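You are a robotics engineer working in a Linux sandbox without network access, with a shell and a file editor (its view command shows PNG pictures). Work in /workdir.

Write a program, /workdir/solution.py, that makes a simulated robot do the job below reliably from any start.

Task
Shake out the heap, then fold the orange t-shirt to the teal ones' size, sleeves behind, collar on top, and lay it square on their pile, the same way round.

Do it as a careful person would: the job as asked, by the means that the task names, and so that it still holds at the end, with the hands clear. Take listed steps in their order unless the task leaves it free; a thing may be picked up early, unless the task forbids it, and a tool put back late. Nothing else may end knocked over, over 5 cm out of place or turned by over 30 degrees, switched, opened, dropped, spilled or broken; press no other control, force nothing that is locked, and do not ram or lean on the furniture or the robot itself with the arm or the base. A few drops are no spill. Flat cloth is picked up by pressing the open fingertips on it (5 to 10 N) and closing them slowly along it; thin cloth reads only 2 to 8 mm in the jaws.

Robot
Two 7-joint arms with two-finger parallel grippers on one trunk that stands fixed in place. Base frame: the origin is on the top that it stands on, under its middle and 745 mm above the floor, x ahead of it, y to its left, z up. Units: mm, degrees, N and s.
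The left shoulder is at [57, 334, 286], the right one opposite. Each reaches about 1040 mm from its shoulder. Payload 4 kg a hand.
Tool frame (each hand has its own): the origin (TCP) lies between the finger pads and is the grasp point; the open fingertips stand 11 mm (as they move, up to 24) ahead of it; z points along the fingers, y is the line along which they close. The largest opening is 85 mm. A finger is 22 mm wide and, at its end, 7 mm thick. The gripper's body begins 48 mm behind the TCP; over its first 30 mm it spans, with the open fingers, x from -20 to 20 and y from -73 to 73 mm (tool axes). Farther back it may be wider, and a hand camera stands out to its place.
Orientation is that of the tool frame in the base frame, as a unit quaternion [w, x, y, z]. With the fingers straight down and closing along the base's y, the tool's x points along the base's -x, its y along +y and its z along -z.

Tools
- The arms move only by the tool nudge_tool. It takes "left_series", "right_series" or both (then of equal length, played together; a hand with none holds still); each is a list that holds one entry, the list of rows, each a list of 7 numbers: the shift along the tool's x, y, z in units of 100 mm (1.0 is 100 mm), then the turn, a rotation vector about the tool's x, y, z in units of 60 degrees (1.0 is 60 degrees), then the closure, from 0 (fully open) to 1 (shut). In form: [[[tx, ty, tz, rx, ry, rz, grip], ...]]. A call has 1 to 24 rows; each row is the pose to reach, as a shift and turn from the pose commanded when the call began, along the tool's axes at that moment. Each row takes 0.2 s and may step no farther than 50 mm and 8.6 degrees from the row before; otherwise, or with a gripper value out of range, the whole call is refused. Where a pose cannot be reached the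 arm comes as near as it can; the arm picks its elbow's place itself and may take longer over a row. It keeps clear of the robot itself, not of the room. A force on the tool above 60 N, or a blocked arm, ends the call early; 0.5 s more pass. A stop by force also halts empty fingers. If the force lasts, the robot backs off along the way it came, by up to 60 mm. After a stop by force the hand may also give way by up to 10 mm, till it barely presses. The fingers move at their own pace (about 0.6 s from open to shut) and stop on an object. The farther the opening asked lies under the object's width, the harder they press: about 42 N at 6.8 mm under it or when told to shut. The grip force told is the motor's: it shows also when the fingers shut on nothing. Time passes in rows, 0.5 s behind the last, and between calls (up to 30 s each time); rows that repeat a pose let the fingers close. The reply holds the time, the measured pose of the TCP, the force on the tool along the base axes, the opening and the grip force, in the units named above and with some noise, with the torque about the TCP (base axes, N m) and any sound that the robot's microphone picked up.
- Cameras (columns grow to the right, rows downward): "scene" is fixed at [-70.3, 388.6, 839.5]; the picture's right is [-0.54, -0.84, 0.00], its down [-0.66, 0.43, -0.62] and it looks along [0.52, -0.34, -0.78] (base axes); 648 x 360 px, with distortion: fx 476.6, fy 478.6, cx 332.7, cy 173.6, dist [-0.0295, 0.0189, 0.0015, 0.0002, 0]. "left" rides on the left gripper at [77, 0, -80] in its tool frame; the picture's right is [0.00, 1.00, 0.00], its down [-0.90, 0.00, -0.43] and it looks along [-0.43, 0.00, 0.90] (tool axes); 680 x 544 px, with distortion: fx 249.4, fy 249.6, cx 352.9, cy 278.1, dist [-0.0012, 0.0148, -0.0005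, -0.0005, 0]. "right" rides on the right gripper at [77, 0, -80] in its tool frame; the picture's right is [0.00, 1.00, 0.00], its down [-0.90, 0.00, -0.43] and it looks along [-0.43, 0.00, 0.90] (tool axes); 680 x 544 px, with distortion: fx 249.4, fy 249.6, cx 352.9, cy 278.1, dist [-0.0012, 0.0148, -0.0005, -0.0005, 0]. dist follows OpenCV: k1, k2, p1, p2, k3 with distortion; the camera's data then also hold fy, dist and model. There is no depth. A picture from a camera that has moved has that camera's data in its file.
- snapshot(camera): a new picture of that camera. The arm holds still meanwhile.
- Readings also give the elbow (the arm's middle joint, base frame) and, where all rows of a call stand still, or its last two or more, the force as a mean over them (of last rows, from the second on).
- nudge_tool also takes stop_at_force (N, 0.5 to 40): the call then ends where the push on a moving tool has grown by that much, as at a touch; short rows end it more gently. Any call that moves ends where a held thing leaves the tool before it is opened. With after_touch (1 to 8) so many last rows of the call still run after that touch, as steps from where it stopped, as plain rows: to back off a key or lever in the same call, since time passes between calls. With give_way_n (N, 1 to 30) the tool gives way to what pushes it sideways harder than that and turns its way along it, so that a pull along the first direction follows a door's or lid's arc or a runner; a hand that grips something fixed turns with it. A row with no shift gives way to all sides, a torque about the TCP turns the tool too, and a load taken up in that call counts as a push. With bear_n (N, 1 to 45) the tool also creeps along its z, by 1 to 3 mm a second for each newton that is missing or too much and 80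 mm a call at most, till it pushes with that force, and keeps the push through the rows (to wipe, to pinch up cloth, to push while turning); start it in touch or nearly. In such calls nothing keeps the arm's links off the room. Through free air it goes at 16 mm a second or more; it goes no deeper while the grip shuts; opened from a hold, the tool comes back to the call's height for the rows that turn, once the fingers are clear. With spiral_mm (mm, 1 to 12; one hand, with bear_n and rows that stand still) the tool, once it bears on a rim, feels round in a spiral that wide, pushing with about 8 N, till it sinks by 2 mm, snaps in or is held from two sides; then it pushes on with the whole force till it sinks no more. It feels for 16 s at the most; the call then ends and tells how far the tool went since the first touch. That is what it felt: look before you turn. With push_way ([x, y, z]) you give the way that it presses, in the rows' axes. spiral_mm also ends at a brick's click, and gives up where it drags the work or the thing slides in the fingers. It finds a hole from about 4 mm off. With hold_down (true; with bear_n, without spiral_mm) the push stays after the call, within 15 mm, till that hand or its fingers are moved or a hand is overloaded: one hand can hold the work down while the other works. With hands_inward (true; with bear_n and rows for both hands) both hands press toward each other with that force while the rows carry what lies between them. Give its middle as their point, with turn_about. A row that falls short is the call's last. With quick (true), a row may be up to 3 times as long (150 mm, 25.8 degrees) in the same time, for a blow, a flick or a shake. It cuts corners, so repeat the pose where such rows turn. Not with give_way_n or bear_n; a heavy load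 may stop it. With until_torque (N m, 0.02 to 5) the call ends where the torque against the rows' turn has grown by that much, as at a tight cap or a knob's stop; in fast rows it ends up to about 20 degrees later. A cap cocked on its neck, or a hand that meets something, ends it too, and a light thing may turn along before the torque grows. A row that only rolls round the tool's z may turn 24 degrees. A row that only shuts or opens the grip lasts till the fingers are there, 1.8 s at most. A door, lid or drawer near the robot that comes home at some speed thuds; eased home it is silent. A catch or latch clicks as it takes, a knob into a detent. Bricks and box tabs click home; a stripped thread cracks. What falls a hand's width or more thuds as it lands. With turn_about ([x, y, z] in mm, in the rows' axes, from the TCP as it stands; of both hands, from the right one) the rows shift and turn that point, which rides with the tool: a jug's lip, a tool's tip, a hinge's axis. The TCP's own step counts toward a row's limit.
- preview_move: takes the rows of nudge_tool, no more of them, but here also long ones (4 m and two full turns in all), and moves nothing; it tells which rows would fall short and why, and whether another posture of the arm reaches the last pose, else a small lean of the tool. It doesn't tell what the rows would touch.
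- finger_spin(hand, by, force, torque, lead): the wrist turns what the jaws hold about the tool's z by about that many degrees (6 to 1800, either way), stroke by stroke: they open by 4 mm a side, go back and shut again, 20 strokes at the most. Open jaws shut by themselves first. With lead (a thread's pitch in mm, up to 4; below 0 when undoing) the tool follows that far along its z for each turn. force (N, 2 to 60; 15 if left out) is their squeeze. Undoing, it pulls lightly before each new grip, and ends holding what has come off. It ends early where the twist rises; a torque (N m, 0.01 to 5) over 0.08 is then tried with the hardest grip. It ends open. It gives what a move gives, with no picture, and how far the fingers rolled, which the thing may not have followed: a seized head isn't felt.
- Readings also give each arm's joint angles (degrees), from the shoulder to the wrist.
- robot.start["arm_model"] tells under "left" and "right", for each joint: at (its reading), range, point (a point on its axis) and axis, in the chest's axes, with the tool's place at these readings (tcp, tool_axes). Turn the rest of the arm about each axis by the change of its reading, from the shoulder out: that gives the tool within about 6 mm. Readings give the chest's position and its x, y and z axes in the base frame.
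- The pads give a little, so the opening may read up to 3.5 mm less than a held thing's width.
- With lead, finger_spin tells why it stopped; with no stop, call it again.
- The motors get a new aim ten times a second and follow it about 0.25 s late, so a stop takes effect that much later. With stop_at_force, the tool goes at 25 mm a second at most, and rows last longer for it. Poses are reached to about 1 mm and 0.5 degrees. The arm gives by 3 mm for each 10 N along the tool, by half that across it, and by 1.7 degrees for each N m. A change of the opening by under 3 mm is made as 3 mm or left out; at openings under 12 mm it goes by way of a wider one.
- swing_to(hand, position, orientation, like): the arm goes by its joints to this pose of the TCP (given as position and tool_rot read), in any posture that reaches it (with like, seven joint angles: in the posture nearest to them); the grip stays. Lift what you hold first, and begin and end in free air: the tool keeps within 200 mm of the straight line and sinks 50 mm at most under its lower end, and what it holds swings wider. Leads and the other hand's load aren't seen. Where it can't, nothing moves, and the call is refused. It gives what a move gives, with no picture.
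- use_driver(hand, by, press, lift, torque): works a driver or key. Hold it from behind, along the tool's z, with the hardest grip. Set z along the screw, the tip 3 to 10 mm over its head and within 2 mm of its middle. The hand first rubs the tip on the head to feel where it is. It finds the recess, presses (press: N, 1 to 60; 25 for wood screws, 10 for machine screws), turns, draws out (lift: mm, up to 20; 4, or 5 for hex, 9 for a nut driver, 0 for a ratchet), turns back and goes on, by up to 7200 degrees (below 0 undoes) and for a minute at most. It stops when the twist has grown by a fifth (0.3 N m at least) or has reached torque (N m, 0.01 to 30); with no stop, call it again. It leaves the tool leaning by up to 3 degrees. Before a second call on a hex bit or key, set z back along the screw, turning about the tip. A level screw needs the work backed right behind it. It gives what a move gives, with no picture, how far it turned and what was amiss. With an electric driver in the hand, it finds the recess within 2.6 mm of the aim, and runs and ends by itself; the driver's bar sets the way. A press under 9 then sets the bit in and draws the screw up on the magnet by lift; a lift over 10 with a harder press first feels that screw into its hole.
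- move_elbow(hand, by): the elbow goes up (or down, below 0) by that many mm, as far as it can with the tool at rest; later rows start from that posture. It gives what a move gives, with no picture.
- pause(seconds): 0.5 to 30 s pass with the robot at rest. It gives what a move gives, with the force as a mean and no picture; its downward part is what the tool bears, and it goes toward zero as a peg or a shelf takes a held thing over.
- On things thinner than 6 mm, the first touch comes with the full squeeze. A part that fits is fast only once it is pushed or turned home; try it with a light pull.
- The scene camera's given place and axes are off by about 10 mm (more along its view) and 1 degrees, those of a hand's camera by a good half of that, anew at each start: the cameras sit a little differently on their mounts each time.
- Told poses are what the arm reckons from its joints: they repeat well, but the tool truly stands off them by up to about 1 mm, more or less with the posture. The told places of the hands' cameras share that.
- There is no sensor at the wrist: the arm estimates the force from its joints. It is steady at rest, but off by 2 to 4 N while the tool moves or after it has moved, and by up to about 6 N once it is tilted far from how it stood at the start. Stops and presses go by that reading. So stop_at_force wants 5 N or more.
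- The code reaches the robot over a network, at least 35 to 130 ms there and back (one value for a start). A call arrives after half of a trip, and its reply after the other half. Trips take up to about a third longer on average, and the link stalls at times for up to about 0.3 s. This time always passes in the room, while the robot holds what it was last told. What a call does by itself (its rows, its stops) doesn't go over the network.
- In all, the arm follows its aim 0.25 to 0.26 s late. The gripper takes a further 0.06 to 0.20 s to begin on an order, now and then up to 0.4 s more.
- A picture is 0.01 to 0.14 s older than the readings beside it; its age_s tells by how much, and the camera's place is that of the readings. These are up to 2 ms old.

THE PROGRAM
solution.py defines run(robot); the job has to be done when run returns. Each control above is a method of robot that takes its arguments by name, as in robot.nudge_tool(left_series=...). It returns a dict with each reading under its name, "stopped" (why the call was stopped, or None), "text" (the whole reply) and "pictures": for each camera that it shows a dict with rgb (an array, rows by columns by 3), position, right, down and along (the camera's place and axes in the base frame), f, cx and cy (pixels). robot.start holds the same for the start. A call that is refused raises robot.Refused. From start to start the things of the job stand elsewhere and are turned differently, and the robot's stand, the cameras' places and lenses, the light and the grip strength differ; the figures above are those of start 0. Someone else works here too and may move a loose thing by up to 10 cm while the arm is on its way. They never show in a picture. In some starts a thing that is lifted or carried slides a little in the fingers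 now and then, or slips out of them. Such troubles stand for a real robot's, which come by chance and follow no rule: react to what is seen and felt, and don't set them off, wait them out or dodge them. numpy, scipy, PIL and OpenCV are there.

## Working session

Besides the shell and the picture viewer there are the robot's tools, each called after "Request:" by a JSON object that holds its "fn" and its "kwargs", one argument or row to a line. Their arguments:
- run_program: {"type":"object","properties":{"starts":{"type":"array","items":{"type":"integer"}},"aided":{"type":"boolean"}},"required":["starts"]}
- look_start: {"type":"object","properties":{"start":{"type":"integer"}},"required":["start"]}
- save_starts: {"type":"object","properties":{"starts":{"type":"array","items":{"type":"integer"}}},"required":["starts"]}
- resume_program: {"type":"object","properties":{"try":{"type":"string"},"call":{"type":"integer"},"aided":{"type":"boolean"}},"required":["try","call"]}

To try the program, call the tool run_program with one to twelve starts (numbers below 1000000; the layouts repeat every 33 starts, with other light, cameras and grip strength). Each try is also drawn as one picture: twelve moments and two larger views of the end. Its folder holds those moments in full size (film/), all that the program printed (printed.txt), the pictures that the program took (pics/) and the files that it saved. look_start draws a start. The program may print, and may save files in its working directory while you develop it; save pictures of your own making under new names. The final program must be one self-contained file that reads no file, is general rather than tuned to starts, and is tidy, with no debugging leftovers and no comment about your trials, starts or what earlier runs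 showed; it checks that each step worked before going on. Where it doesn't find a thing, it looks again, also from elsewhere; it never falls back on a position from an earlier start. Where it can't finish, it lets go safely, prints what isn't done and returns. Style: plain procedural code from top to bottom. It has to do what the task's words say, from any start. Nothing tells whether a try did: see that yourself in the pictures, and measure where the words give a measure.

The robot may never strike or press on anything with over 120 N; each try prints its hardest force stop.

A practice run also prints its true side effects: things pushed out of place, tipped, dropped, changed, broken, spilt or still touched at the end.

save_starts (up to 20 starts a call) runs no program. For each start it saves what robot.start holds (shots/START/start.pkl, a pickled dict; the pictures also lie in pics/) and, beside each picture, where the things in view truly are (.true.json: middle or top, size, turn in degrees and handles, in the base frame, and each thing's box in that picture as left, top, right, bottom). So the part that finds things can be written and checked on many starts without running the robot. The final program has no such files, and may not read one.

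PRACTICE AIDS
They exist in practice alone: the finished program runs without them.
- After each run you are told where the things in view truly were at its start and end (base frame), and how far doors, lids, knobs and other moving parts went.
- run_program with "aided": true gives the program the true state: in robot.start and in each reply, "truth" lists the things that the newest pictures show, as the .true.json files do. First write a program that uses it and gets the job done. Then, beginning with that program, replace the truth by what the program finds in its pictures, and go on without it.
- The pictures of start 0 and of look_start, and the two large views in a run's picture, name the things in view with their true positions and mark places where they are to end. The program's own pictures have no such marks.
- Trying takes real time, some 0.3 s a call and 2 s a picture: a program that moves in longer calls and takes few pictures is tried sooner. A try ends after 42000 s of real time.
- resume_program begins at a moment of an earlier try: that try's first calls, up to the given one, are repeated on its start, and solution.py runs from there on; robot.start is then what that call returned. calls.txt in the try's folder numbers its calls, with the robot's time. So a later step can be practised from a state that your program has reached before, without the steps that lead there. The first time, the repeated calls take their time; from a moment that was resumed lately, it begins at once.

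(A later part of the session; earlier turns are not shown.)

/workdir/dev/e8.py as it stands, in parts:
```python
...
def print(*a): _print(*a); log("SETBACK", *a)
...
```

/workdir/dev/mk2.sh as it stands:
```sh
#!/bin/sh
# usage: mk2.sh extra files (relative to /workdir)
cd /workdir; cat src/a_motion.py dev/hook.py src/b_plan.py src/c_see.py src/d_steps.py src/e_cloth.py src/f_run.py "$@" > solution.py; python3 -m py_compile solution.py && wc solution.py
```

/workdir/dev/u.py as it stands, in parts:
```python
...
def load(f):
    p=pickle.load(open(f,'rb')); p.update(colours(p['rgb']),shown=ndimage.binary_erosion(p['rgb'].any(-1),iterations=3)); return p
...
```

```bash
cd /workdir && cat src/e*.py src/f*.py dev/e8.py dev/cap.py dev/hook.py
```

```text
# ---------------------------------------------------------------- holding the shirt

def both(at, rows, opening=0):
    """Mirrored pairs of poses, closing along the way, from rows of along, across, z and the wrists' lean along."""
    return [[at(along, s * across, z, 90, opening, (lean, 0)) for s in SIDES] for along, across, z, lean in rows]


def leaving(pair, away):
    """Pairs of poses in which the open hands stroke off from a pair, each by its shift, and rise."""
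    return [[alter(q, np.add(by, (0, 0, up)), opening=30) for q, by in zip(pair, away)] for up in (0, 110)]


def shift(way, along, across=0, up=4):
    return [*((along, across) @ axes(way)), up]


def off_tray(point, way):
    """A point of the shirt's edge, moved in along a way as far as it takes for a pinch there to miss the tray's rim."""
    points = point[:2] + np.outer(np.arange(0, 81, 4), unit(way))
    return points[np.argmax(distance_to("tray", points) > 22)]


def take(path):
    """Pinch the shirt from the first pair of a path to the second; gives the rest as the hands can follow it."""
    path = np.array(path)
    path[:3, :, 2] += S["pile"]["top"] * (distance_to("tray", path[1]) < 15)
    pairs = approach(path)
    hands = np.nonzero(pairs[1, :, 6] == 0)[0]
    check_unmoved(hands, S["shirt"]["pic"], "orange", S["shirt"]["z"])
    for k in hands[distance_to("tray", pairs[1, hands]) < 15]:
        pairs[:2, k, 2] = touch(k, alter(pairs[0, k], (0, 0, 40)))
    pinch(*pairs[:2])
    return pairs[2:]


def lay(pairs, halt=0):
    """Carry what is pinched along a path, with a halt after so many pairs, and leave it by the last two."""
    if halt:
        track(pairs[:halt])
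        check_held()
    track(pairs[halt:-2])
    let_go(pairs[-2:])


def set_down():
    """After a setback: lower what still hangs from the hands onto the free part of the table, let go and rise."""
    holding = [k for k, q in enumerate(S["aim"]) if q[6] == 0 and q[2] > 130 and reading(k, "finger_gap") > 1]
    try:
        if holding:
            half = np.clip(length(S["aim"][0, :2] - S["aim"][1, :2]) / 2, 70, 110)
            hem, way = S["room"]
            at = frame(hem - np.mean([SIDES[k] for k in holding]) * 50 * unit(way + 90), way)
            track(onward(both(at, [(120, half, S["aim"][:, 2].max(), 0), (260, half, 70, 0)])))
    except Setback as trouble:
        print(f"Could not lower the shirt: {trouble}.")
    try:
        let_go([[alter(q, back=np.clip(150 - q[2], 5, 120), opening=max(q[6], 30)) for q in S["aim"]]])
    except Setback as trouble:
        print(f"Could not draw back: {trouble}.")


# ---------------------------------------------------------------- how the shirt lies

def coverage():
    """The shirt's area, counted in folded ones."""
    return area(S["shirt"]["edge"]) / area(S["pile"]["edge"])


def hem_corners():
    """The left and right corner at the end where a spread shirt has its hem."""
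    shirt = S["shirt"]
    way = shirt["way"]
    for _ in range(2):
        found = np.array([extreme(shirt["edge"], way + s * (90 - 45 * shirt["end"])) for s in SIDES])
        way = heading(found[0] - found[1]) - 90
    return found


def between(ends):
    """The middle between two places to pinch, the way square to their line, and half their distance."""
    way = wrap(heading(ends[0] - ends[1]) - 90)
    left, right = (off_tray(end, way - s * 90) for end, s in zip(ends, SIDES))
    return (left + right) / 2, way, length(left - right) / 2


def far_ends():
    """The two ends of the shirt to shake it by, the left one first: of a spread shirt, its sleeves."""
    edge = S["shirt"]["edge"]
    if is_open():
        return np.array([extreme(edge, S["shirt"]["way"] + s * (90 + 15 * S["shirt"]["end"]), 12) for s in SIDES])
    way = max(S["table"][0][0] + np.arange(-65, 115), key=lambda a: np.ptp(edge @ unit(a + 90)))
    for _ in range(5):
        way = heading(extreme(edge, way + 90, 22) - extreme(edge, way - 90, 22)) - 90
    return np.array([extreme(edge, way + s * 107, 12) for s in SIDES])


def body(side=0):
    """The hem's middle, the way, the length and the outline of a shirt at full length, judged without the given side."""
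    edge = S["shirt"]["edge"]
    half = S["shirt"]["waist"] if side > 0 else S["pile"]["half"][1]
    hem, way, tall, collar = find_axis(edge, S["shirt"]["way"], [-side] if side else SIDES, half)
    require(tall > 3.4 * S["pile"]["half"][0] and collar > 3, "the shirt does not lie at full length")
    return hem, way, tall, local(edge, hem, way)


def band():
    return find_band(S["shirt"]["edge"], S["shirt"]["way"])


def is_open():
    return coverage() > 1.7


def is_spread():
    left, right = hem_corners()
    return is_open() and 3 < length(left - right) / S["pile"]["half"][1] < 4


def is_flat():
    _, _, tall, points = body()
    halves = np.array([side_at(points, [70, 110, 150, 190, tall - 90], s) for s in SIDES])
    S["shirt"]["waist"] = halves[:, :2].mean()
    halves /= S["pile"]["half"][1]
    return S["shirt"]["end"] < 0 and coverage() > 3.33 and halves.min() > 1.53 and halves[:, :3].max() < 2.12


def is_hem_straight():
    """Whether no part of the flat shirt's hem is tucked under."""
    points = body()[3]
    return coverage() > 3.45 and abs(np.diff(end_at(points, np.multiply(SIDES, S["shirt"]["waist"] - 22), -1))[0]) < 20


def is_side_folded(side):
    _, _, tall, points = body(side)
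    return side_at(points, np.linspace(40, tall - 45, 12), side).max() < S["pile"]["half"][1] + 21


def is_folded():
    """Whether the shirt is a packet of about the folded ones' size."""
    _, _, tall, halves = band()
    along, across = 2 * (S["pile"]["half"] + ROUNDING)
    return abs(tall - along) < 45 and np.abs(halves.sum(0) - across).max() < 45


def overhang():
    """How far the shirt reaches beyond the pile: at its far and left edge, and at its near and right one."""
    pile = S["pile"]
    points = local(S["shirt"]["edge"], pile["centre"], pile["way"])
    return np.array([points.max(0), -points.min(0)]) - pile["half"] - ROUNDING


def is_on_pile():
    beyond = overhang()
    displaced = (np.abs(beyond).max(0) > 21) & (np.abs(beyond[0] - beyond[1]) > 16)
    return not displaced.any() and abs(wrap(band()[1] - S["pile"]["way"])) < 9


def collar_shows():
    """Whether the front of the collar lies on top, in the middle of the near end."""
    centre, way, _, _ = band()
    collar, _ = find_collar(local(S["shirt"]["edge"], centre, way + 180))
    return abs(collar[1]) < 25 and neckline(S["shirt"]["pic"], centre - collar @ axes(way), way, S["shirt"]["z"]) > 0.045


# ---------------------------------------------------------------- the steps; each may be told to bite deeper

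def shake_out(deeper):
    """Lift the shirt by two far ends, draw them apart, shake it, and draw it toward the robot onto the table."""
    (middle, way, half), air = between(far_ends()), frame(np.array([420, 0]), S["room"][1] / 2)
    heap, half, widest = frame(middle, way), half - 6 - deeper, 2.45 * S["pile"]["half"][1]
    path = [[heap(0, s * half, 0, 90, opening, (0, s * 15)) for s in SIDES] for opening in (45, 0)]
    half = min(half + 20, widest - 10)
    pairs = take(path + both(heap, [(0, half, 130, 0)]) + both(air, [(0, half, 370, 0), (0, widest, 350, 0)]))
    track(pairs[:2])
    check_held()
    try:
        track(pairs[2:], 10, stop_at_force=6)
        half = widest
    except Setback:
        half = length(S["aim"][0, :2] - S["aim"][1, :2]) / 2 - 12
    check_held()
    low, high = onward(both(air, [(0, half - 4, 320, 0), (0, half - 8, 430, 0)]))
    track([low] + [high, high, low, low] * 3, 140)
    check_held()
    _, hem, way = spread_room([tray_place()], half)[0]
    path = both(frame(hem, way), np.c_[spread_path(half), np.zeros(4)])
    expect(hem - 145 * unit(way), way, 390, 5, 1)
    lay(onward(path + leaving(path[-1], [shift(way, 0, s * 12, 12) for s in SIDES])), 1)


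def lay_flat(deeper):
    """Lift the shirt by the corners of its hem and draw it toward the robot onto the table, so that it lies face down.

    It is drawn over the table twice: it hangs with a belly toward the side it lay on, and only lands smooth on that side.
    """
    middle, way, half = between(hem_corners())
    now, half, inward = frame(middle, way), half - 14, -S["shirt"]["end"] * (12 + deeper)
    hem, way = S["room"]
    stroke = [(along, half + 3, z, 0) for along, z in ((330, 400), (480, 445), (427, 417), (362, 373), (197, 190), (60, 42))]
    path = both(now, [(inward, half, -1, 0)], 45) + both(now, [(inward, half, -1, 0), (2 * inward, half, 70, 0)])
    path += both(frame(hem, way), 2 * stroke + [(20, half, 6, 0)])
    pairs = take(path + leaving(path[-1], [shift(way, -40, s * 5, -3) for s in SIDES]))
    expect(hem + 207 * unit(way), way, 390, 5, -1)
    lay(pairs, 3)


def fold_side(deeper, side):
    """Fold the left (1) or right (-1) side over the back, at the hem and at the sleeve, or where it still sticks out."""
    hem, way, tall, points = body(side)
    at, half = frame(hem, way), S["pile"]["half"][1]
    corner = extreme(points[points[:, 0] < 120], side * 135)
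    cuff = extreme(points[points[:, 0] > tall / 2], side * 84, 8)
    places = [(corner[0] + 16, half - 10, 35, 4), (cuff[0], half - 6 - side, 55, -4)]
    if side_at(points, [corner[0] + 16, cuff[0]], side).min() < half + 19:
        places = [(np.clip(extreme(points, side * 90, 8)[0], 16, tall - 40), half, 35, 4)]
    paths = []
    for along, crease, stroke, up in places:
        rim = off_tray(at(along, side * side_at(points, along, side), 0), way - side * 90)
        grip = side * local(rim, hem, way)[1] - 26 - deeper / 2
        radius = max(grip - crease, 8)
        poses = [at(along, side * (grip + 20), -1, opening=40), at(along, side * grip, -1)]
        poses += [at(along, side * (grip - radius * (1 - np.cos(t))), max(0.85 * radius * np.sin(t), 18 - 2 * side),
                     lean=(0, -side * 20 * t / np.pi)) for t in np.radians([35, 75, 120, 180])]
        paths.append(poses + [q for q, in leaving(poses[-1:], [shift(way, 0, -side * stroke, up)])])
    if len(paths) == 2:
        pairs = take(np.swapaxes(paths, 0, 1))
    else:
        pairs = take(alone(easiest([(k, paths[0], 0) for k in (0, 1)]), paths[0]))
    expect(hem + (tall / 2, -50 * (side > 0)) @ axes(way), way, 340, 7, -1)
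    lay(pairs)


def fold_in_half(deeper):
    """Fold the hem over the back toward the collar, to the length of the folded ones."""
    centre, way, tall, halves = band()
    require(tall > 3.4 * S["pile"]["half"][0], "the shirt does not lie at full length")
    at, across = frame(centre, way), (halves[:, 0] - 17) * SIDES
    grips = 15 + deeper - end_at(local(S["shirt"]["edge"], centre, way), across, -1)
    droop = 0.5 * max(past_edges(at(tall / 2, 0, 0)).max(), 0)
    crease = tall / 2 + droop - 2 * S["pile"]["half"][0] - 22
    path = [[at(a, b, 0, 90, opening) for a, b in zip(grips, across)] for opening in (45, 0)]
    for t in np.radians([30, 65, 100, 140, 180]):
        path.append([at(crease - r * np.cos(t), b, max(0.85 * r * np.sin(t), 32), 90, 0, (30 * t / np.pi, 0))
                     for r, b in zip(crease - grips, across)])
    pairs = take(path + leaving(path[-1], [shift(way, 20)] * 2))
    expect(centre + (crease + 125) * unit(way), way, 300, 15, -1)
    lay(pairs)


def lay_on_pile(deeper):
    """Lift the folded shirt by its fold, so that its front faces the robot, and draw it onto the pile, collar first."""
    see_pile()
    (centre, way, tall, halves), pile, end = band(), S["pile"], S["shirt"]["end"]
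    across = (halves[:, 0 if end < 0 else -1] - 20) * SIDES
    along = end * (end_at(local(S["shirt"]["edge"], centre, way), across, end) - 11 - deeper)
    now, then = frame(centre, way), frame(pile["centre"], way + wrap(pile["way"] - way))
    half, top, last = np.ptp(across) / 2, pile["top"] + 6, pile["half"][0] - 31
    clear = top + max(tall, 2 * pile["half"][0]) - 28
    path = [[now(a, b, 3, 90, opening) for a, b in zip(along, across)] for opening in (50, 0)]
    path += both(now, [(along.mean() - 15 * end, half, 90, 0), (along.mean() - 110 * end, half, clear + 35, 0)])
    path += both(then, [(last - 250, half, clear + 28, 0), (last - 200, half, clear, 0), (last - 135, half, clear - 45, 10),
                        (last - 35, half, top + 48, 25), (last, half, top + 15, 30)])
    pairs = take(path + leaving(path[-1], [shift(pile["way"], 25)] * 2))
    expect(pile["centre"], pile["way"], 300, 18, 1)
    lay(pairs, 3)


# ---------------------------------------------------------------- the job

def perform(step, *arguments):
    """Do a step, let go safely if it fails, and look at what came of it."""
    try:
        step(*arguments)
    except Setback as trouble:
        print(f"{step.__name__}: {trouble}.")
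        set_down()
    see_shirt()


def holds(check, *arguments):
    try:
        return check(*arguments)
    except Setback:
        return False


def achieve(check, step, tries, *arguments):
    """Repeat a step, biting a little deeper each time, until its check holds; tells whether it does."""
    for attempt in range(tries):
        if not holds(check, *arguments):
            perform(step, 5 * attempt, *arguments)
    return holds(check, *arguments)


def spread_flat():
    """Shake the shirt out and lay it face down; tells whether it lies so."""
    perform(shake_out, 6 * is_open())
    if not achieve(is_open, shake_out, 2):
        return False
    achieve(is_spread, shake_out, 1)
    return achieve(is_flat, lay_flat, 2)


def fold_and_stack():
    """Take the shirt from wherever it lies onto the pile; gives what is not done, or None."""
    if not (spread_flat() and (is_hem_straight() or spread_flat())):
        return "the shirt is not spread flat"
    if not all(achieve(is_side_folded, fold_side, 3, side) for side in SIDES):
        return "the shirt's sides are not folded in"
    achieve(is_folded, fold_in_half, 3)
    for attempt in range(4):
        if is_folded() and not is_on_pile():
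            perform(lay_on_pile, 3 * attempt)
    if not is_folded():
        return "the shirt is not folded to size"
    return None if is_on_pile() else "the shirt does not lie square on the pile"


def do_shirt():
    """Fold and stack the shirt, beginning anew after a mishap, and check the result."""
    undone = fold_and_stack()
    while undone and S["now"]["time"] < S["start"] + PATIENCE:
        undone = fold_and_stack()
    require(not undone, undone)
    require(np.abs(overhang().sum(0)).max() < 25, "the shirt is not quite the size of the others")
    require(collar_shows(), "the collar is not seen in the middle on top")


def run(robot):
    home = None
    try:
        get_bearings(robot)
        place = better_tray_place(S["shirt"]["centre"])
        if place:
            home = tray_place()
            move_tray(*place)
            see_shirt()
        S["room"] = flat_room([tray_place()])[0][1:]
        do_shirt()
    except Setback as trouble:
        print(f"Not done: {trouble}.")
    if home and not put_tray_back(*home):
        print("Not done: the tray is not back in its place.")

_perform, _see_shirt, _slide, _setdown, _print = perform, see_shirt, slide_tray, set_down, print
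def print(*a): _print(*a); log("SETBACK", *a)
def perform(step, *a):
    S["tag"] = {"shake_out": "shake", "lay_flat": "flat", "fold_in_half": "half", "lay_on_pile": "pile"}.get(step.__name__) or ("left" if a[1] > 0 else "right")
    log("STEP", S["tag"]); _perform(step, *a)
def slide_tray(*a):
    log("STEP", "tray"); log("REP tray", S["tray"]["centre"].round(), round(S["tray"]["way"]), "to", a[0].round(), round(a[1])); _slide(*a)
def see_shirt():
    _see_shirt(); tag = S.get("tag", "heap"); sh = S["shirt"]; keep(sh["pic"]); out = [tag, "t %.0f cov %.2f" % (S["now"]["time"], coverage())]
    try:
        if tag == "heap": out += [S["pile"]["half"].round(), S["pile"]["top"], S["table"][1]]
        if tag == "shake": c = hem_corners(); out += ["hem %.0f edge %.0f" % (length(c[0] - c[1]), past_edges(sh["edge"]).max())]
        if tag in ("flat", "left", "right"):
            hem, way, tall, p = body({"left": 1, "right": -1}.get(tag, 0))
            out += ["tall %.0f edge %.0f" % (tall, past_edges(sh["edge"]).max())] + [side_at(p, np.linspace(40, tall - 45, 5), s).round().tolist() for s in SIDES]
        if tag == "flat": out += ["hem", (-end_at(p, [135, 0, -135], -1)).round().tolist()]
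        if tag in ("half", "pile"):
            c, way, tall, h = band(); out += ["tall %.0f" % tall, h.sum(0)[::2].round().tolist()]
        if tag == "pile":
            out += ["beyond", overhang().T.round().tolist(), round(wrap(way - S["pile"]["way"]), 1), is_on_pile(), collar_shows(), "collar", find_collar(local(sh["edge"], c, way + 180))[0].round().tolist()]
    except Setback as e: out += [e]
    log("REP", *out)
_run = run
def run(robot):
    try: _run(robot)
    except Exception as e:
        import traceback; log("CRASH", traceback.format_exc()); _print("CRASH", repr(e)[:150])
PATIENCE = 200

import time as _t, json as _j
_T0=_t.time(); _call=call; _LOG=open("log.txt","w")
def log(*a):
    _LOG.write(" ".join(map(str,a))+"\n"); _LOG.flush()
def call(name,**kw):
    try: r=_call(name,**kw)
    except Exception as e:
        log("REFUSED",name,e); raise
    S["n"]=S.get("n",0)+1
    if r.get("truth"):
        S.setdefault("truth",{})
        for t in r["truth"]:
            n=t["name"].split()[0]
            if n!="folded" or t["centre"][2]>25: S["truth"][n]=t
    ex=[l for l in r["text"].split("\n") if not l.startswith(("time","left_","right_","chest","left joints","right joints"))]
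    if name=="preview_move": log(S["n"],name,r["text"][:400].replace("\n"," | ")); return r
    if name=="snapshot":
        log(S["n"],name,kw["camera"],"TRUTH",_j.dumps(r.get("truth"))); return r
    n=S["now"]
    log(S["n"],name,"t=%.1f real %.0f"%(n["time"],_t.time()-_T0),*[f'| {np.round(measured(k)[:6]).astype(int).tolist()} g {n[h+"_finger_gap"]} F {np.round(n[h+"_wrist_force"]).astype(int).tolist()} sw {swivel(k):.0f} j {np.round(n[h+"_joint angles"]).astype(int).tolist()}' for k,h in enumerate(HANDS)],*(["!!",ex] if ex else []))
    return r
def swivel(k):
    reach = behind(measured(k), TIP + HAND) - SHOULDERS[k]
    a, b = np.cross(reach, reading(k, "elbow") - SHOULDERS[k]), np.cross(reach, [0, 0, 1])
    return np.degrees(np.arctan2(length(np.cross(a, b)), a @ b))
import pickle as _p
def keep(pic):
    S["kept"]=S.get("kept",0)+1
    _p.dump(dict({k:pic[k] for k in ("rgb","lens","place","axes")},truth=S.get("truth"),n=S["n"],pile={k:v for k,v in S["pile"].items() if k!="pic"},shirt={k:v for k,v in S["shirt"].items() if k!="pic"},tag=S.get("tag","heap")),open("keep%02d.pkl"%S["kept"],"wb"))
_ec=elbows_clear
def elbows_clear(keys):
    ok=_ec(keys)
    if not ok: log("ELBOW",np.round(np.array(keys)[-1]).tolist())
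    return ok
```

```bash
cd /workdir && cat dev/dry2.py && OMP_NUM_THREADS=1 timeout 500 python3 dev/dry2.py 3 -t 2>&1 | tail -60
```

```text
import sys,pickle,json,numpy as np,time,cv2,os,traceback
from scipy.spatial.transform import Rotation as Rot
os.chdir('/tmp'); W='/workdir/'
L=json.load(open(W+'dev/layouts.json')); verbose='-v' in sys.argv
def mir(h): return np.array(h+[(a,-b) for a,b in h[::-1]],float)
FLAT=[(-10,160),(240,160),(235,195),(330,200),(385,132),(425,55),(405,10)]
STRIP=[(-10,86),(406,92),(425,55),(405,10)]
BUND=mir([(109,80),(100,88),(-85,88),(-109,55),(-90,10)])
for st in [int(a) for a in sys.argv[1:] if a[0]!='-']:
    G={}; exec(compile(open(W+'solution.py').read(),'solution.py','exec'),G); S=G['S']; o=L[str(st)]; axes=G['axes']; unit=G['unit']
    things=json.load(open(W+f'shots/{st}/pics/000_scene.true.json'))['things']
    class R:
        class Refused(Exception): pass
        def __init__(s):
            st0=pickle.load(open(W+f'shots/{st}/start.pkl','rb')); s.now={k:v for k,v in st0.items() if k!='pictures'}; s.now['text']=''; s.tag='start'; s.worst={}; s.el=[0,0]; s.swings=0
            s.pile=[np.array(o['tray']),o['yaw']-90]; e=np.array(o['ends'])
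            s.cloth=e.mean(0)+np.array([(-5,118),(-62,38),(-88,-8),(-38,-72),(0,-118),(85,-112),(110,0),(80,70)])@axes(G['heading'](e[0]-e[1])-90)
            s.now['truth']=[dict(name='orange',centre=o['heap']+[30],own_corners=[[0,0,0]]*2+[p+[0] for p in o['ends']],corners=[[0,0,0]]*4,neck=[0,0,0],top_z=0,lies_open=0),dict(name='folded',centre=o['tray']+[36],yaw=o['yaw']),dict(name='linen',centre=o['tray']+[6])]
            s.start=dict(s.now,pictures={h:s.shot(h) for h in ('left','right')})
        def pose(s,h): return np.array(s.now[h+'_position'],float),Rot.from_quat(np.roll(s.now[h+'_tool_rot'],-1))
        def shot(s,h):
            p,r=s.pose(h); c=p+r.apply([77,0,-80]); A=r.apply([[0,1,0],[-.9026,0,-.4305],[-.4305,0,.9026]])
            u,v=np.meshgrid((np.arange(680)-353)/249.,(np.arange(544)-278)/249.); d=np.stack([u,v,1+0*u],-1).astype(np.float32)@A.astype(np.float32)
            im=np.full((544,680,3),120,np.uint8); f,l=o['front']-10,o['left']-12
            for poly,z,col in ((np.array([(f,l),(f,l-1090),(f-800,l-1090),(f-800,l)])@axes(o['a']),0,(125,95,70)),(s.pile[0]+mir([(145,125),(-145,125)])@axes(s.pile[1]),10,(175,150,105)),(s.pile[0]+BUND@axes(s.pile[1]),36,(50,120,120)),(s.cloth,getattr(s,'z',4),(200,120,45))):
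                m=np.zeros((2000,2000),np.uint8); cv2.fillPoly(m,[np.round(poly+1000).astype(np.int32)],1)
                at=(c[:2]+d[...,:2]*(z-c[2])/np.minimum(d[...,2:],-.01)+1000).astype(np.float32); k=cv2.remap(m,at,None,0)>0
                im[k]=np.array(col)*(1+.06*(np.sin(at[k][:,:1]**2/9000)*np.sin(at[k][:,1:]**2/11000)>0.3))
            return dict(rgb=im,position=c,right=A[0],down=A[1],along=A[2],f=249,cx=353,cy=278)
        def put(s,k,p,r,gap=None):
            h=G['HANDS'][k]; s.now=dict(s.now); s.now[h+'_position']=p; s.now[h+'_tool_rot']=np.roll(r.as_quat(),1)
            if gap is not None: s.now[h+'_finger_gap']=max(gap,3)
            S['now']=s.now; j=np.array(s.now[h+'_joint angles'],float)
            for _ in range(6):
                P,A,T=G['links'](k,j); miss=np.r_[(p-P[7])/1000,(r*T.inv()).as_rotvec()]
                if np.abs(miss).max()<.002: break
                c=np.degrees(np.linalg.lstsq(np.vstack([np.cross(A,P[7]-P[:7]).T/1000,A.T]),miss,rcond=.003)[0]); j=j+c/max(1,np.abs(c).max()/12)
            s.now[h+'_joint angles']=j; s.el[k]=G['out_of_bounds'](P[3])+15 if 'pile' in S else -999; return G['measured'](k)
        def nudge_tool(s,**kw):
            lim=3 if kw.get('quick') else 1; P=[s.pose(h) for h in G['HANDS']]; n=len(kw['left_series'][0]); assert n<=24
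            for h in G['HANDS']:
                rows=np.vstack([np.zeros(7),kw[h+'_series'][0]]); r=Rot.from_rotvec(rows[:,3:6]*60,degrees=True)
                assert np.linalg.norm(np.diff(rows[:,:3],axis=0),axis=1).max()<=.5*lim and np.degrees((r[:-1].inv()*r[1:]).magnitude()).max()<=8.6*lim,'row too long'
            for i in range(n):
                q=[]
                for k,h in enumerate(G['HANDS']):
                    w=np.array(kw[h+'_series'][0][i]); q.append(s.put(k,P[k][0]+P[k][1].apply(w[:3]*100),P[k][1]*Rot.from_rotvec(w[3:6]*60,degrees=True),85*(1-w[6])))
                if 'table' in S:
                    a,b=[G['arm_strain'](k,q[k],0) for k in (0,1)]
                    J=np.array([s.now[h+'_joint angles'] for h in G['HANDS']]); held=min(q[0][6],q[1][6])<5
                    s.worst[s.tag]=np.maximum(s.worst.get(s.tag,-999),[a[1],b[1],G['crowding'](a[0],b[0],0),max(np.hypot(*x[4:6]) for x in q)*held,max(s.el),-J[:,1].min(),np.abs(J[:,5]).max()])
            if '-t' in sys.argv: print(s.tag,n,np.round(q).astype(int).tolist(),np.round(s.worst.get(s.tag,0)).tolist())
            s.now['time']+=.6+.2*n; return s.now
        def swing_to(s,hand,position,orientation,like):
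            s.swings+=1; s.now=dict(s.now); s.now[hand+'_joint angles']=like; s.put(G['HANDS'].index(hand),position,Rot.from_quat(np.roll(orientation,-1))); return s.now
        def pause(s,seconds): return s.now
        def preview_move(s,**kw): return {'text':'ok'}
        def snapshot(s,camera): return dict(s.now,pictures={camera:s.shot(camera) if camera!='scene' else None})
        def after(s):
            t=s.tag; F=lambda p:S['room'][0]+p@axes(S['room'][1]); m=(s.pose('left')[0]+s.pose('right')[0])[:2]/2
            if t in('start','tray'): s.pile=[S['pile']['centre'],S['pile']['way']]
            if t=='shake': _,o_,w=G['spread_room']([G['tray_place']()])[0]; s.cloth=o_+mir([(0,150),(-240,158),(-250,210),(-300,210)])@axes(w)
            if t=='flat': s.cloth=F(mir(FLAT)); s.sides=0
            if t in('left','right'): s.sides+=1; s.cloth=F(np.array(STRIP+[(a,-b) for a,b in (FLAT if s.sides==1 else STRIP)[::-1]]))
            if t=='half': s.cloth=F(-BUND+(300,0))
            if t=='pile' or (t=='tray' and getattr(s,'z',0)): s.cloth=s.pile[0]+BUND@axes(s.pile[1]); s.z=55; s.tag='tray'
    r=R(); lg=G['let_go']
    real=G.get('log',lambda *a:0)
    def log(*a):
        real(*a)
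        if a[0]=='CRASH': print(a[1][-900:])
        if str(a[0]).startswith('STEP'): r.tag=' '.join(a).split()[1]
        if verbose and not isinstance(a[0],int): print(*[str(x)[:150] for x in a])
    def let_go(*a,**k): lg(*a,**k); r.after()
    G.update(log=log,let_go=let_go,find_mounts=lambda v:(np.zeros((2,6)),40))
    t=time.process_time()
    try: G['run'](r)
    except Exception: print(traceback.format_exc()[-900:])
    lim=[20,20,20,32,-70,-3,116]; nm=['sL','sR','cr','lean','elb','-j2','j6']
    print(st,'cpu %.0f t %.0f sw %d'%(time.process_time()-t,r.now['time'],r.swings),' '.join(k+'('+' '.join('%s %.0f'%(n,x) for n,x,l in zip(nm,v,lim) if x>l)+')' for k,v in r.worst.items() if (v>lim).any() or k=='tray'),flush=True)
flat 3 [[308, -100, 390, 229, 1, -1, 85], [484, -255, 380, 147, 2, 1, 85]] [0.0, 0.0, 0.0, 35.0, -203.0, -1.0, 106.0]
left 2 [[287, -3, 293, 199, 1, -3, 70], [510, -183, 286, 145, 2, 1, 70]] [0.0, 0.0, 0.0, 0.0, -228.0, -17.0, 91.0]
left 2 [[287, 74, 196, 169, 3, -5, 55], [517, -91, 193, 142, 1, 0, 55]] [0.0, 0.0, 0.0, 0.0, -219.0, -16.0, 91.0]
left 2 [[276, 166, 99, 139, 2, -3, 40], [528, -4, 99, 139, 0, 0, 40]] [0.0, 0.0, 0.0, 0.0, -216.0, -16.0, 91.0]
left 8 [[263, 151, 0, 138, 3, -3, 3], [515, -19, -1, 139, 0, 0, 3]] [0.0, 0.0, 0.0, 4.0, -216.0, -16.0, 91.0]
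left 8 [[187, 65, 16, 138, -7, -13, 3], [394, -157, 16, 139, -12, -10, 3]] [0.0, 0.0, 0.0, 16.0, -216.0, -16.0, 91.0]
left 2 [[187, 65, 19, 138, -7, -13, 30], [394, -157, 19, 139, -12, -10, 30]] [0.0, 0.0, 0.0, 16.0, -216.0, -16.0, 91.0]
left 5 [[164, 39, 130, 138, -6, -13, 30], [360, -198, 122, 139, -5, -7, 30]] [0.0, 0.0, 0.0, 16.0, -216.0, -12.0, 91.0]
left 2 [[210, -4, 200, 109, -1, -8, 48], [414, -218, 208, 134, 2, -1, 48]] [0.0, 0.0, 0.0, 16.0, -216.0, -12.0, 91.0]
left 2 [[251, -40, 270, 79, 0, -4, 67], [458, -246, 294, 130, 2, 0, 67]] [0.0, 0.0, 0.0, 16.0, -216.0, -12.0, 91.0]
left 2 [[309, -98, 340, 49, 0, 0, 85], [483, -255, 380, 125, 1, 0, 85]] [0.0, 0.0, 0.0, 16.0, -216.0, -12.0, 96.0]
right 2 [[219, -75, 260, 79, 0, 0, 70], [433, -279, 286, 130, 6, 1, 70]] [0.0, 0.0, 0.0, 0.0, -232.0, -15.0, 89.0]
right 2 [[148, -73, 179, 109, 0, -1, 55], [359, -283, 193, 134, 10, 1, 55]] [0.0, 0.0, 0.0, 0.0, -229.0, -14.0, 89.0]
right 2 [[72, -67, 99, 137, 4, -5, 40], [272, -294, 99, 139, 10, -2, 40]] [0.0, 0.0, 0.0, 0.0, -229.0, -13.0, 89.0]
right 8 [[86, -53, 1, 133, 10, -12, 3], [285, -280, 0, 139, 9, -8, 3]] [0.0, 0.0, 0.0, 16.0, -229.0, -13.0, 89.0]
right 8 [[158, 30, 20, 133, 7, 8, 3], [401, -146, 20, 139, 15, 13, 3]] [0.0, 0.0, 0.0, 20.0, -229.0, -13.0, 89.0]
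right 2 [[158, 30, 23, 133, 7, 8, 30], [401, -146, 23, 139, 15, 13, 30]] [0.0, 0.0, 0.0, 20.0, -229.0, -13.0, 89.0]
right 5 [[182, 55, 134, 133, 10, 4, 30], [438, -105, 126, 139, 14, 13, 30]] [0.0, 0.0, 0.0, 20.0, -206.0, -13.0, 89.0]
right 2 [[276, 113, 216, 148, 11, -5, 48], [412, -125, 197, 169, 11, 9, 48]] [0.0, 0.0, 0.0, 20.0, -206.0, -13.0, 89.0]
right 2 [[383, 162, 298, 164, 8, -3, 67], [358, -122, 268, 199, 8, 7, 67]] [0.0, 0.0, 0.0, 20.0, -206.0, -13.0, 89.0]
right 2 [[465, 183, 380, 179, 1, -1, 85], [321, -88, 339, 229, 8, 7, 85]] [0.0, 0.0, 0.0, 20.0, -206.0, -13.0, 97.0]
half 4 [[400, 168, 287, 136, 5, -3, 72], [255, -68, 259, 170, 9, 10, 72]] [0.0, 0.0, 0.0, 0.0, -213.0, -14.0, 93.0]
half 4 [[335, 164, 193, 92, 7, -4, 58], [178, -63, 180, 113, 8, 7, 58]] [0.0, 0.0, 0.0, 0.0, -207.0, -13.0, 93.0]
half 5 [[219, 103, 100, 47, 4, 0, 45], [128, -9, 100, 49, 9, -18, 45]] [0.0, 4.0, 0.0, 0.0, -205.0, -10.0, 93.0]
half 10 [[219, 104, 1, 43, 6, 5, 3], [127, -2, 1, 43, -2, -10, 3]] [0.0, 11688.0, 0.0, 10.0, -205.0, -10.0, 93.0]
half 14 [[485, -131, 32, 35, 14, -5, 3], [391, -236, 32, 43, 7, -18, 3]] [0.0, 11688.0, 0.0, 19.0, -205.0, -9.0, 93.0]
half 2 [[485, -131, 35, 35, 14, -5, 30], [391, -236, 35, 43, 7, -18, 30]] [0.0, 11688.0, 0.0, 19.0, -205.0, -9.0, 93.0]
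half 5 [[499, -144, 146, 38, 4, -4, 30], [406, -250, 146, 43, 18, -15, 30]] [0.0, 11688.0, 0.0, 19.0, -205.0, -9.0, 93.0]
half 2 [[489, -67, 197, 42, 3, -3, 48], [418, -350, 224, 49, 13, -6, 48]] [0.0, 11688.0, 0.0, 19.0, -205.0, -9.0, 93.0]
half 2 [[443, -73, 249, 45, 1, -1, 67], [466, -364, 302, 54, 6, -3, 67]] [0.0, 11688.0, 0.0, 19.0, -205.0, -9.0, 93.0]
half 2 [[421, -124, 300, 49, 0, 0, 85], [490, -330, 380, 60, 0, 0, 85]] [0.0, 11688.0, 0.0, 19.0, -205.0, -9.0, 94.0]
pile 2 [[432, 20, 310, 48, 0, 0, 85], [490, -330, 380, 60, 0, 0, 85]] [0.0, 0.0, 0.0, 0.0, -280.0, -16.0, 94.0]
pile 2 [[445, 162, 320, 47, 1, -1, 85], [490, -330, 380, 60, 0, 0, 85]] [0.0, 0.0, 0.0, 0.0, -213.0, -16.0, 94.0]
pile 2 [[455, 309, 330, 46, 4, -1, 85], [490, -330, 380, 60, 0, 0, 85]] [0.0, 0.0, 0.0, 0.0, -187.0, -15.0, 94.0]
pile 4 [[427, 195, 254, 107, 3, -1, 73], [431, -262, 288, 117, 6, 1, 73]] [0.0, 0.0, 0.0, 0.0, -187.0, -15.0, 94.0]
pile 4 [[397, 85, 179, 168, 2, 0, 62], [361, -195, 195, 174, 7, 2, 62]] [0.0, 0.0, 0.0, 0.0, -187.0, -15.0, 94.0]
pile 5 [[369, -27, 103, 229, 5, 6, 50], [268, -139, 103, 231, -5, -5, 50]] [0.0, 0.0, 0.0, 0.0, -187.0, -10.0, 94.0]
pile 9 [[364, -32, 5, 229, 10, 12, 3], [275, -132, 4, 234, -3, -5, 3]] [0.0, 0.0, 0.0, 16.0, -187.0, -10.0, 94.0]
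pile 19 [[355, 453, 265, 228, 10, 6, 3], [263, 358, 265, 233, -5, -13, 3]] [0.0, 0.0, 0.0, 16.0, -185.0, 3.0, 94.0]
pile 10 [[535, 280, 61, 227, 24, -15, 3], [443, 184, 61, 232, 3, -15, 3]] [0.0, 0.0, 0.0, 28.0, -185.0, 3.0, 94.0]
pile 2 [[535, 280, 64, 227, 24, -15, 30], [443, 184, 64, 232, 3, -15, 30]] [0.0, 0.0, 0.0, 28.0, -185.0, 3.0, 94.0]
pile 4 [[554, 262, 175, 227, 24, -15, 30], [459, 167, 175, 232, 4, -13, 30]] [0.0, 0.0, 0.0, 28.0, -185.0, 3.0, 105.0]
tray 3 [[512, 296, 217, 227, 17, -7, 48], [454, 14, 243, 221, 0, -5, 48]] [0.0, 0.0, 0.0, 15.0, -162.0, -14.0, 106.0]
tray 2 [[457, 262, 258, 226, 10, -4, 67], [464, -64, 312, 211, 0, -3, 67]] [0.0, 0.0, 0.0, 15.0, -162.0, -14.0, 106.0]
tray 2 [[410, 262, 300, 226, 8, -1, 85], [464, -183, 380, 200, 0, 0, 85]] [0.0, 0.0, 0.0, 15.0, -162.0, -13.0, 106.0]
Not done: the collar is not seen in the middle on top.
tray 2 [[418, 261, 310, 226, 9, -2, 85], [466, -183, 380, 200, 0, 0, 85]] [0.0, 0.0, 0.0, 15.0, -162.0, -13.0, 106.0]
tray 2 [[421, 262, 320, 226, 9, -2, 85], [466, -183, 380, 200, 0, 0, 85]] [0.0, 0.0, 0.0, 15.0, -162.0, -13.0, 106.0]
tray 2 [[413, 264, 330, 226, 9, -2, 85], [464, -183, 380, 200, 0, 0, 85]] [0.0, 0.0, 0.0, 15.0, -162.0, -13.0, 106.0]
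tray 2 [[442, 261, 380, 226, 7, -2, 85], [426, -55, 288, 179, -4, -4, 64]] [0.0, 0.0, 0.0, 15.0, -162.0, -13.0, 106.0]
tray 2 [[476, 299, 430, 226, 1, -1, 85], [373, 29, 197, 157, -8, -9, 43]] [0.0, 0.0, 0.0, 15.0, -162.0, -13.0, 106.0]
tray 3 [[485, 255, 480, 227, -7, -1, 85], [345, 196, 105, 136, -10, -14, 22]] [0.0, 0.0, 0.0, 15.0, -162.0, -13.0, 106.0]
tray 7 [[483, 255, 380, 227, -1, -1, 85], [345, 197, 6, 136, -10, -14, 3]] [0.0, 0.0, 0.0, 18.0, -162.0, -13.0, 106.0]
tray 14 [[483, 255, 380, 227, 0, 0, 85], [381, -50, 6, 154, -10, -13, 3]] [0.0, 0.0, 0.0, 18.0, -162.0, -13.0, 106.0]
tray 2 [[483, 255, 383, 227, 0, 0, 85], [381, -50, 9, 154, -10, -13, 20]] [0.0, 0.0, 0.0, 18.0, -162.0, -13.0, 106.0]
tray 4 [[483, 255, 380, 227, 0, 0, 85], [368, -77, 120, 154, -11, -13, 20]] [0.0, 0.0, 0.0, 18.0, -162.0, -13.0, 106.0]
tray 2 [[483, 255, 380, 227, 0, 0, 85], [389, -38, 190, 184, -8, -8, 42]] [0.0, 0.0, 0.0, 18.0, -162.0, -13.0, 106.0]
tray 2 [[486, 265, 380, 227, 0, 0, 85], [402, -12, 260, 214, -4, -4, 63]] [0.0, 0.0, 0.0, 18.0, -162.0, -13.0, 106.0]
tray 2 [[483, 255, 380, 227, 0, 0, 85], [423, 35, 330, 244, 0, 0, 85]] [0.0, 0.0, 0.0, 18.0, -162.0, -13.0, 106.0]
3 cpu 26 t 160 sw 13 start(-j2 6) tray() flat(lean 35 -j2 -1) half(sR 11688) pile(-j2 3)
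```

```bash
cd /workdir && python3 -c "
import pickle
s=pickle.load(open('shots/3/start.pkl','rb'));print(s['arm_model']['right']['range'])" && sed -i 's/np.abs(J\[:,5\]).max()\])/np.abs(J[:,5]).max(),np.abs(J[:,6]).max()])/; s/lim=\[20,20,20,32,-70,-3,116\]; nm=\[\(.*\)\]$/lim=[20,20,20,32,-70,-3,116,158]; nm=[\1,"j7"]/' dev/dry2.py && tail -3 dev/dry2.py && (OMP_NUM_THREADS=1 timeout 550 python3 dev/dry2.py 3 5 15 7 11 32 22 0 2 4 > /tmp/d1.txt 2>&1 & OMP_NUM_THREADS=1 timeout 550 python3 dev/dry2.py 12 18 29 30 31 17 23 25 20 27 > /tmp/d2.txt 2>&1; wait; grep -v collar /tmp/d1.txt /tmp/d2.txt)
```

```text
[[-175.0, 175.0], [-126.0, 126.0], [-175.0, 175.0], [2.0, 145.0], [-175.0, 175.0], [-117.0, 117.0], [-175.0, 175.0]]
    except Exception: print(traceback.format_exc()[-900:])
    lim=[20,20,20,32,-70,-3,116,158]; nm=['sL','sR','cr','lean','elb','-j2','j6',"j7"]
    print(st,'cpu %.0f t %.0f sw %d'%(time.process_time()-t,r.now['time'],r.swings),' '.join(k+'('+' '.join('%s %.0f'%(n,x) for n,x,l in zip(nm,v,lim) if x>l)+')' for k,v in r.worst.items() if (v>lim).any() or k=='tray'),flush=True)
/tmp/d1.txt:3 cpu 29 t 160 sw 13 start(-j2 6) tray() flat(lean 35 -j2 -1) half(sR 11688) pile(-j2 3)
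/tmp/d1.txt:5 cpu 27 t 162 sw 14 start(-j2 6) tray() shake(-j2 -1) pile(sR 2632 -j2 -0)
/tmp/d1.txt:15 cpu 28 t 164 sw 17 start(-j2 6) tray(sR 249) flat(lean 47 -j2 11) half(-j2 -1)
/tmp/d1.txt:7 cpu 25 t 156 sw 10 start(-j2 6) tray() pile(lean 34)
/tmp/d1.txt:11 cpu 19 t 122 sw 7 start(-j2 6) shake(cr 56 -j2 -1) flat(lean 43 -j2 12) tray()
/tmp/d1.txt:32 cpu 20 t 157 sw 12 start(-j2 6) tray() pile(lean 48 -j2 -0)
/tmp/d1.txt:22 cpu 22 t 160 sw 9 start(-j2 6) tray() shake(-j2 3) flat(-j2 -1) pile(-j2 1)
/tmp/d1.txt:0 cpu 25 t 163 sw 14 start(-j2 6) tray() shake(sR 66 j7 159) half(lean 33) pile(lean 38 -j2 -1)
/tmp/d1.txt:2 cpu 27 t 157 sw 9 start(-j2 6) tray() shake(-j2 -3) flat(-j2 -2)
/tmp/d1.txt:4 cpu 25 t 154 sw 9 start(-j2 6) tray()
/tmp/d2.txt:12 cpu 19 t 123 sw 6 start(-j2 6) shake(j7 165) pile(-j2 -3) tray()
/tmp/d2.txt:18 cpu 20 t 121 sw 8 start(-j2 6) pile(lean 67) tray()
/tmp/d2.txt:29 cpu 20 t 118 sw 6 start(-j2 6) pile(lean 32) tray()
/tmp/d2.txt:30 cpu 20 t 119 sw 6 start(-j2 6) tray()
/tmp/d2.txt:31 cpu 17 t 118 sw 7 start(-j2 6) half(j7 158) pile(lean 36) tray()
/tmp/d2.txt:17 cpu 28 t 154 sw 10 start(-j2 6) tray() flat(lean 34)
/tmp/d2.txt:23 cpu 23 t 160 sw 13 start(-j2 6) tray() shake(lean 33 -j2 0) flat(-j2 1) pile(-j2 1)
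/tmp/d2.txt:25 cpu 24 t 153 sw 10 start(-j2 6) tray()
/tmp/d2.txt:20 cpu 21 t 134 sw 12 start(-j2 6) flat(-j2 1) half(-j2 4) pile(lean 84 -j2 8) tray()
/tmp/d2.txt:27 cpu 19 t 122 sw 6 start(-j2 6) pile(lean 68 -j2 -1) tray()
```

```bash
cd /workdir && sh dev/mk2.sh dev/e8.py dev/cap.py && mkdir -p old/017 && cp src/*.py old/017/
```

```text
 1392  8737 65177 solution.py
```

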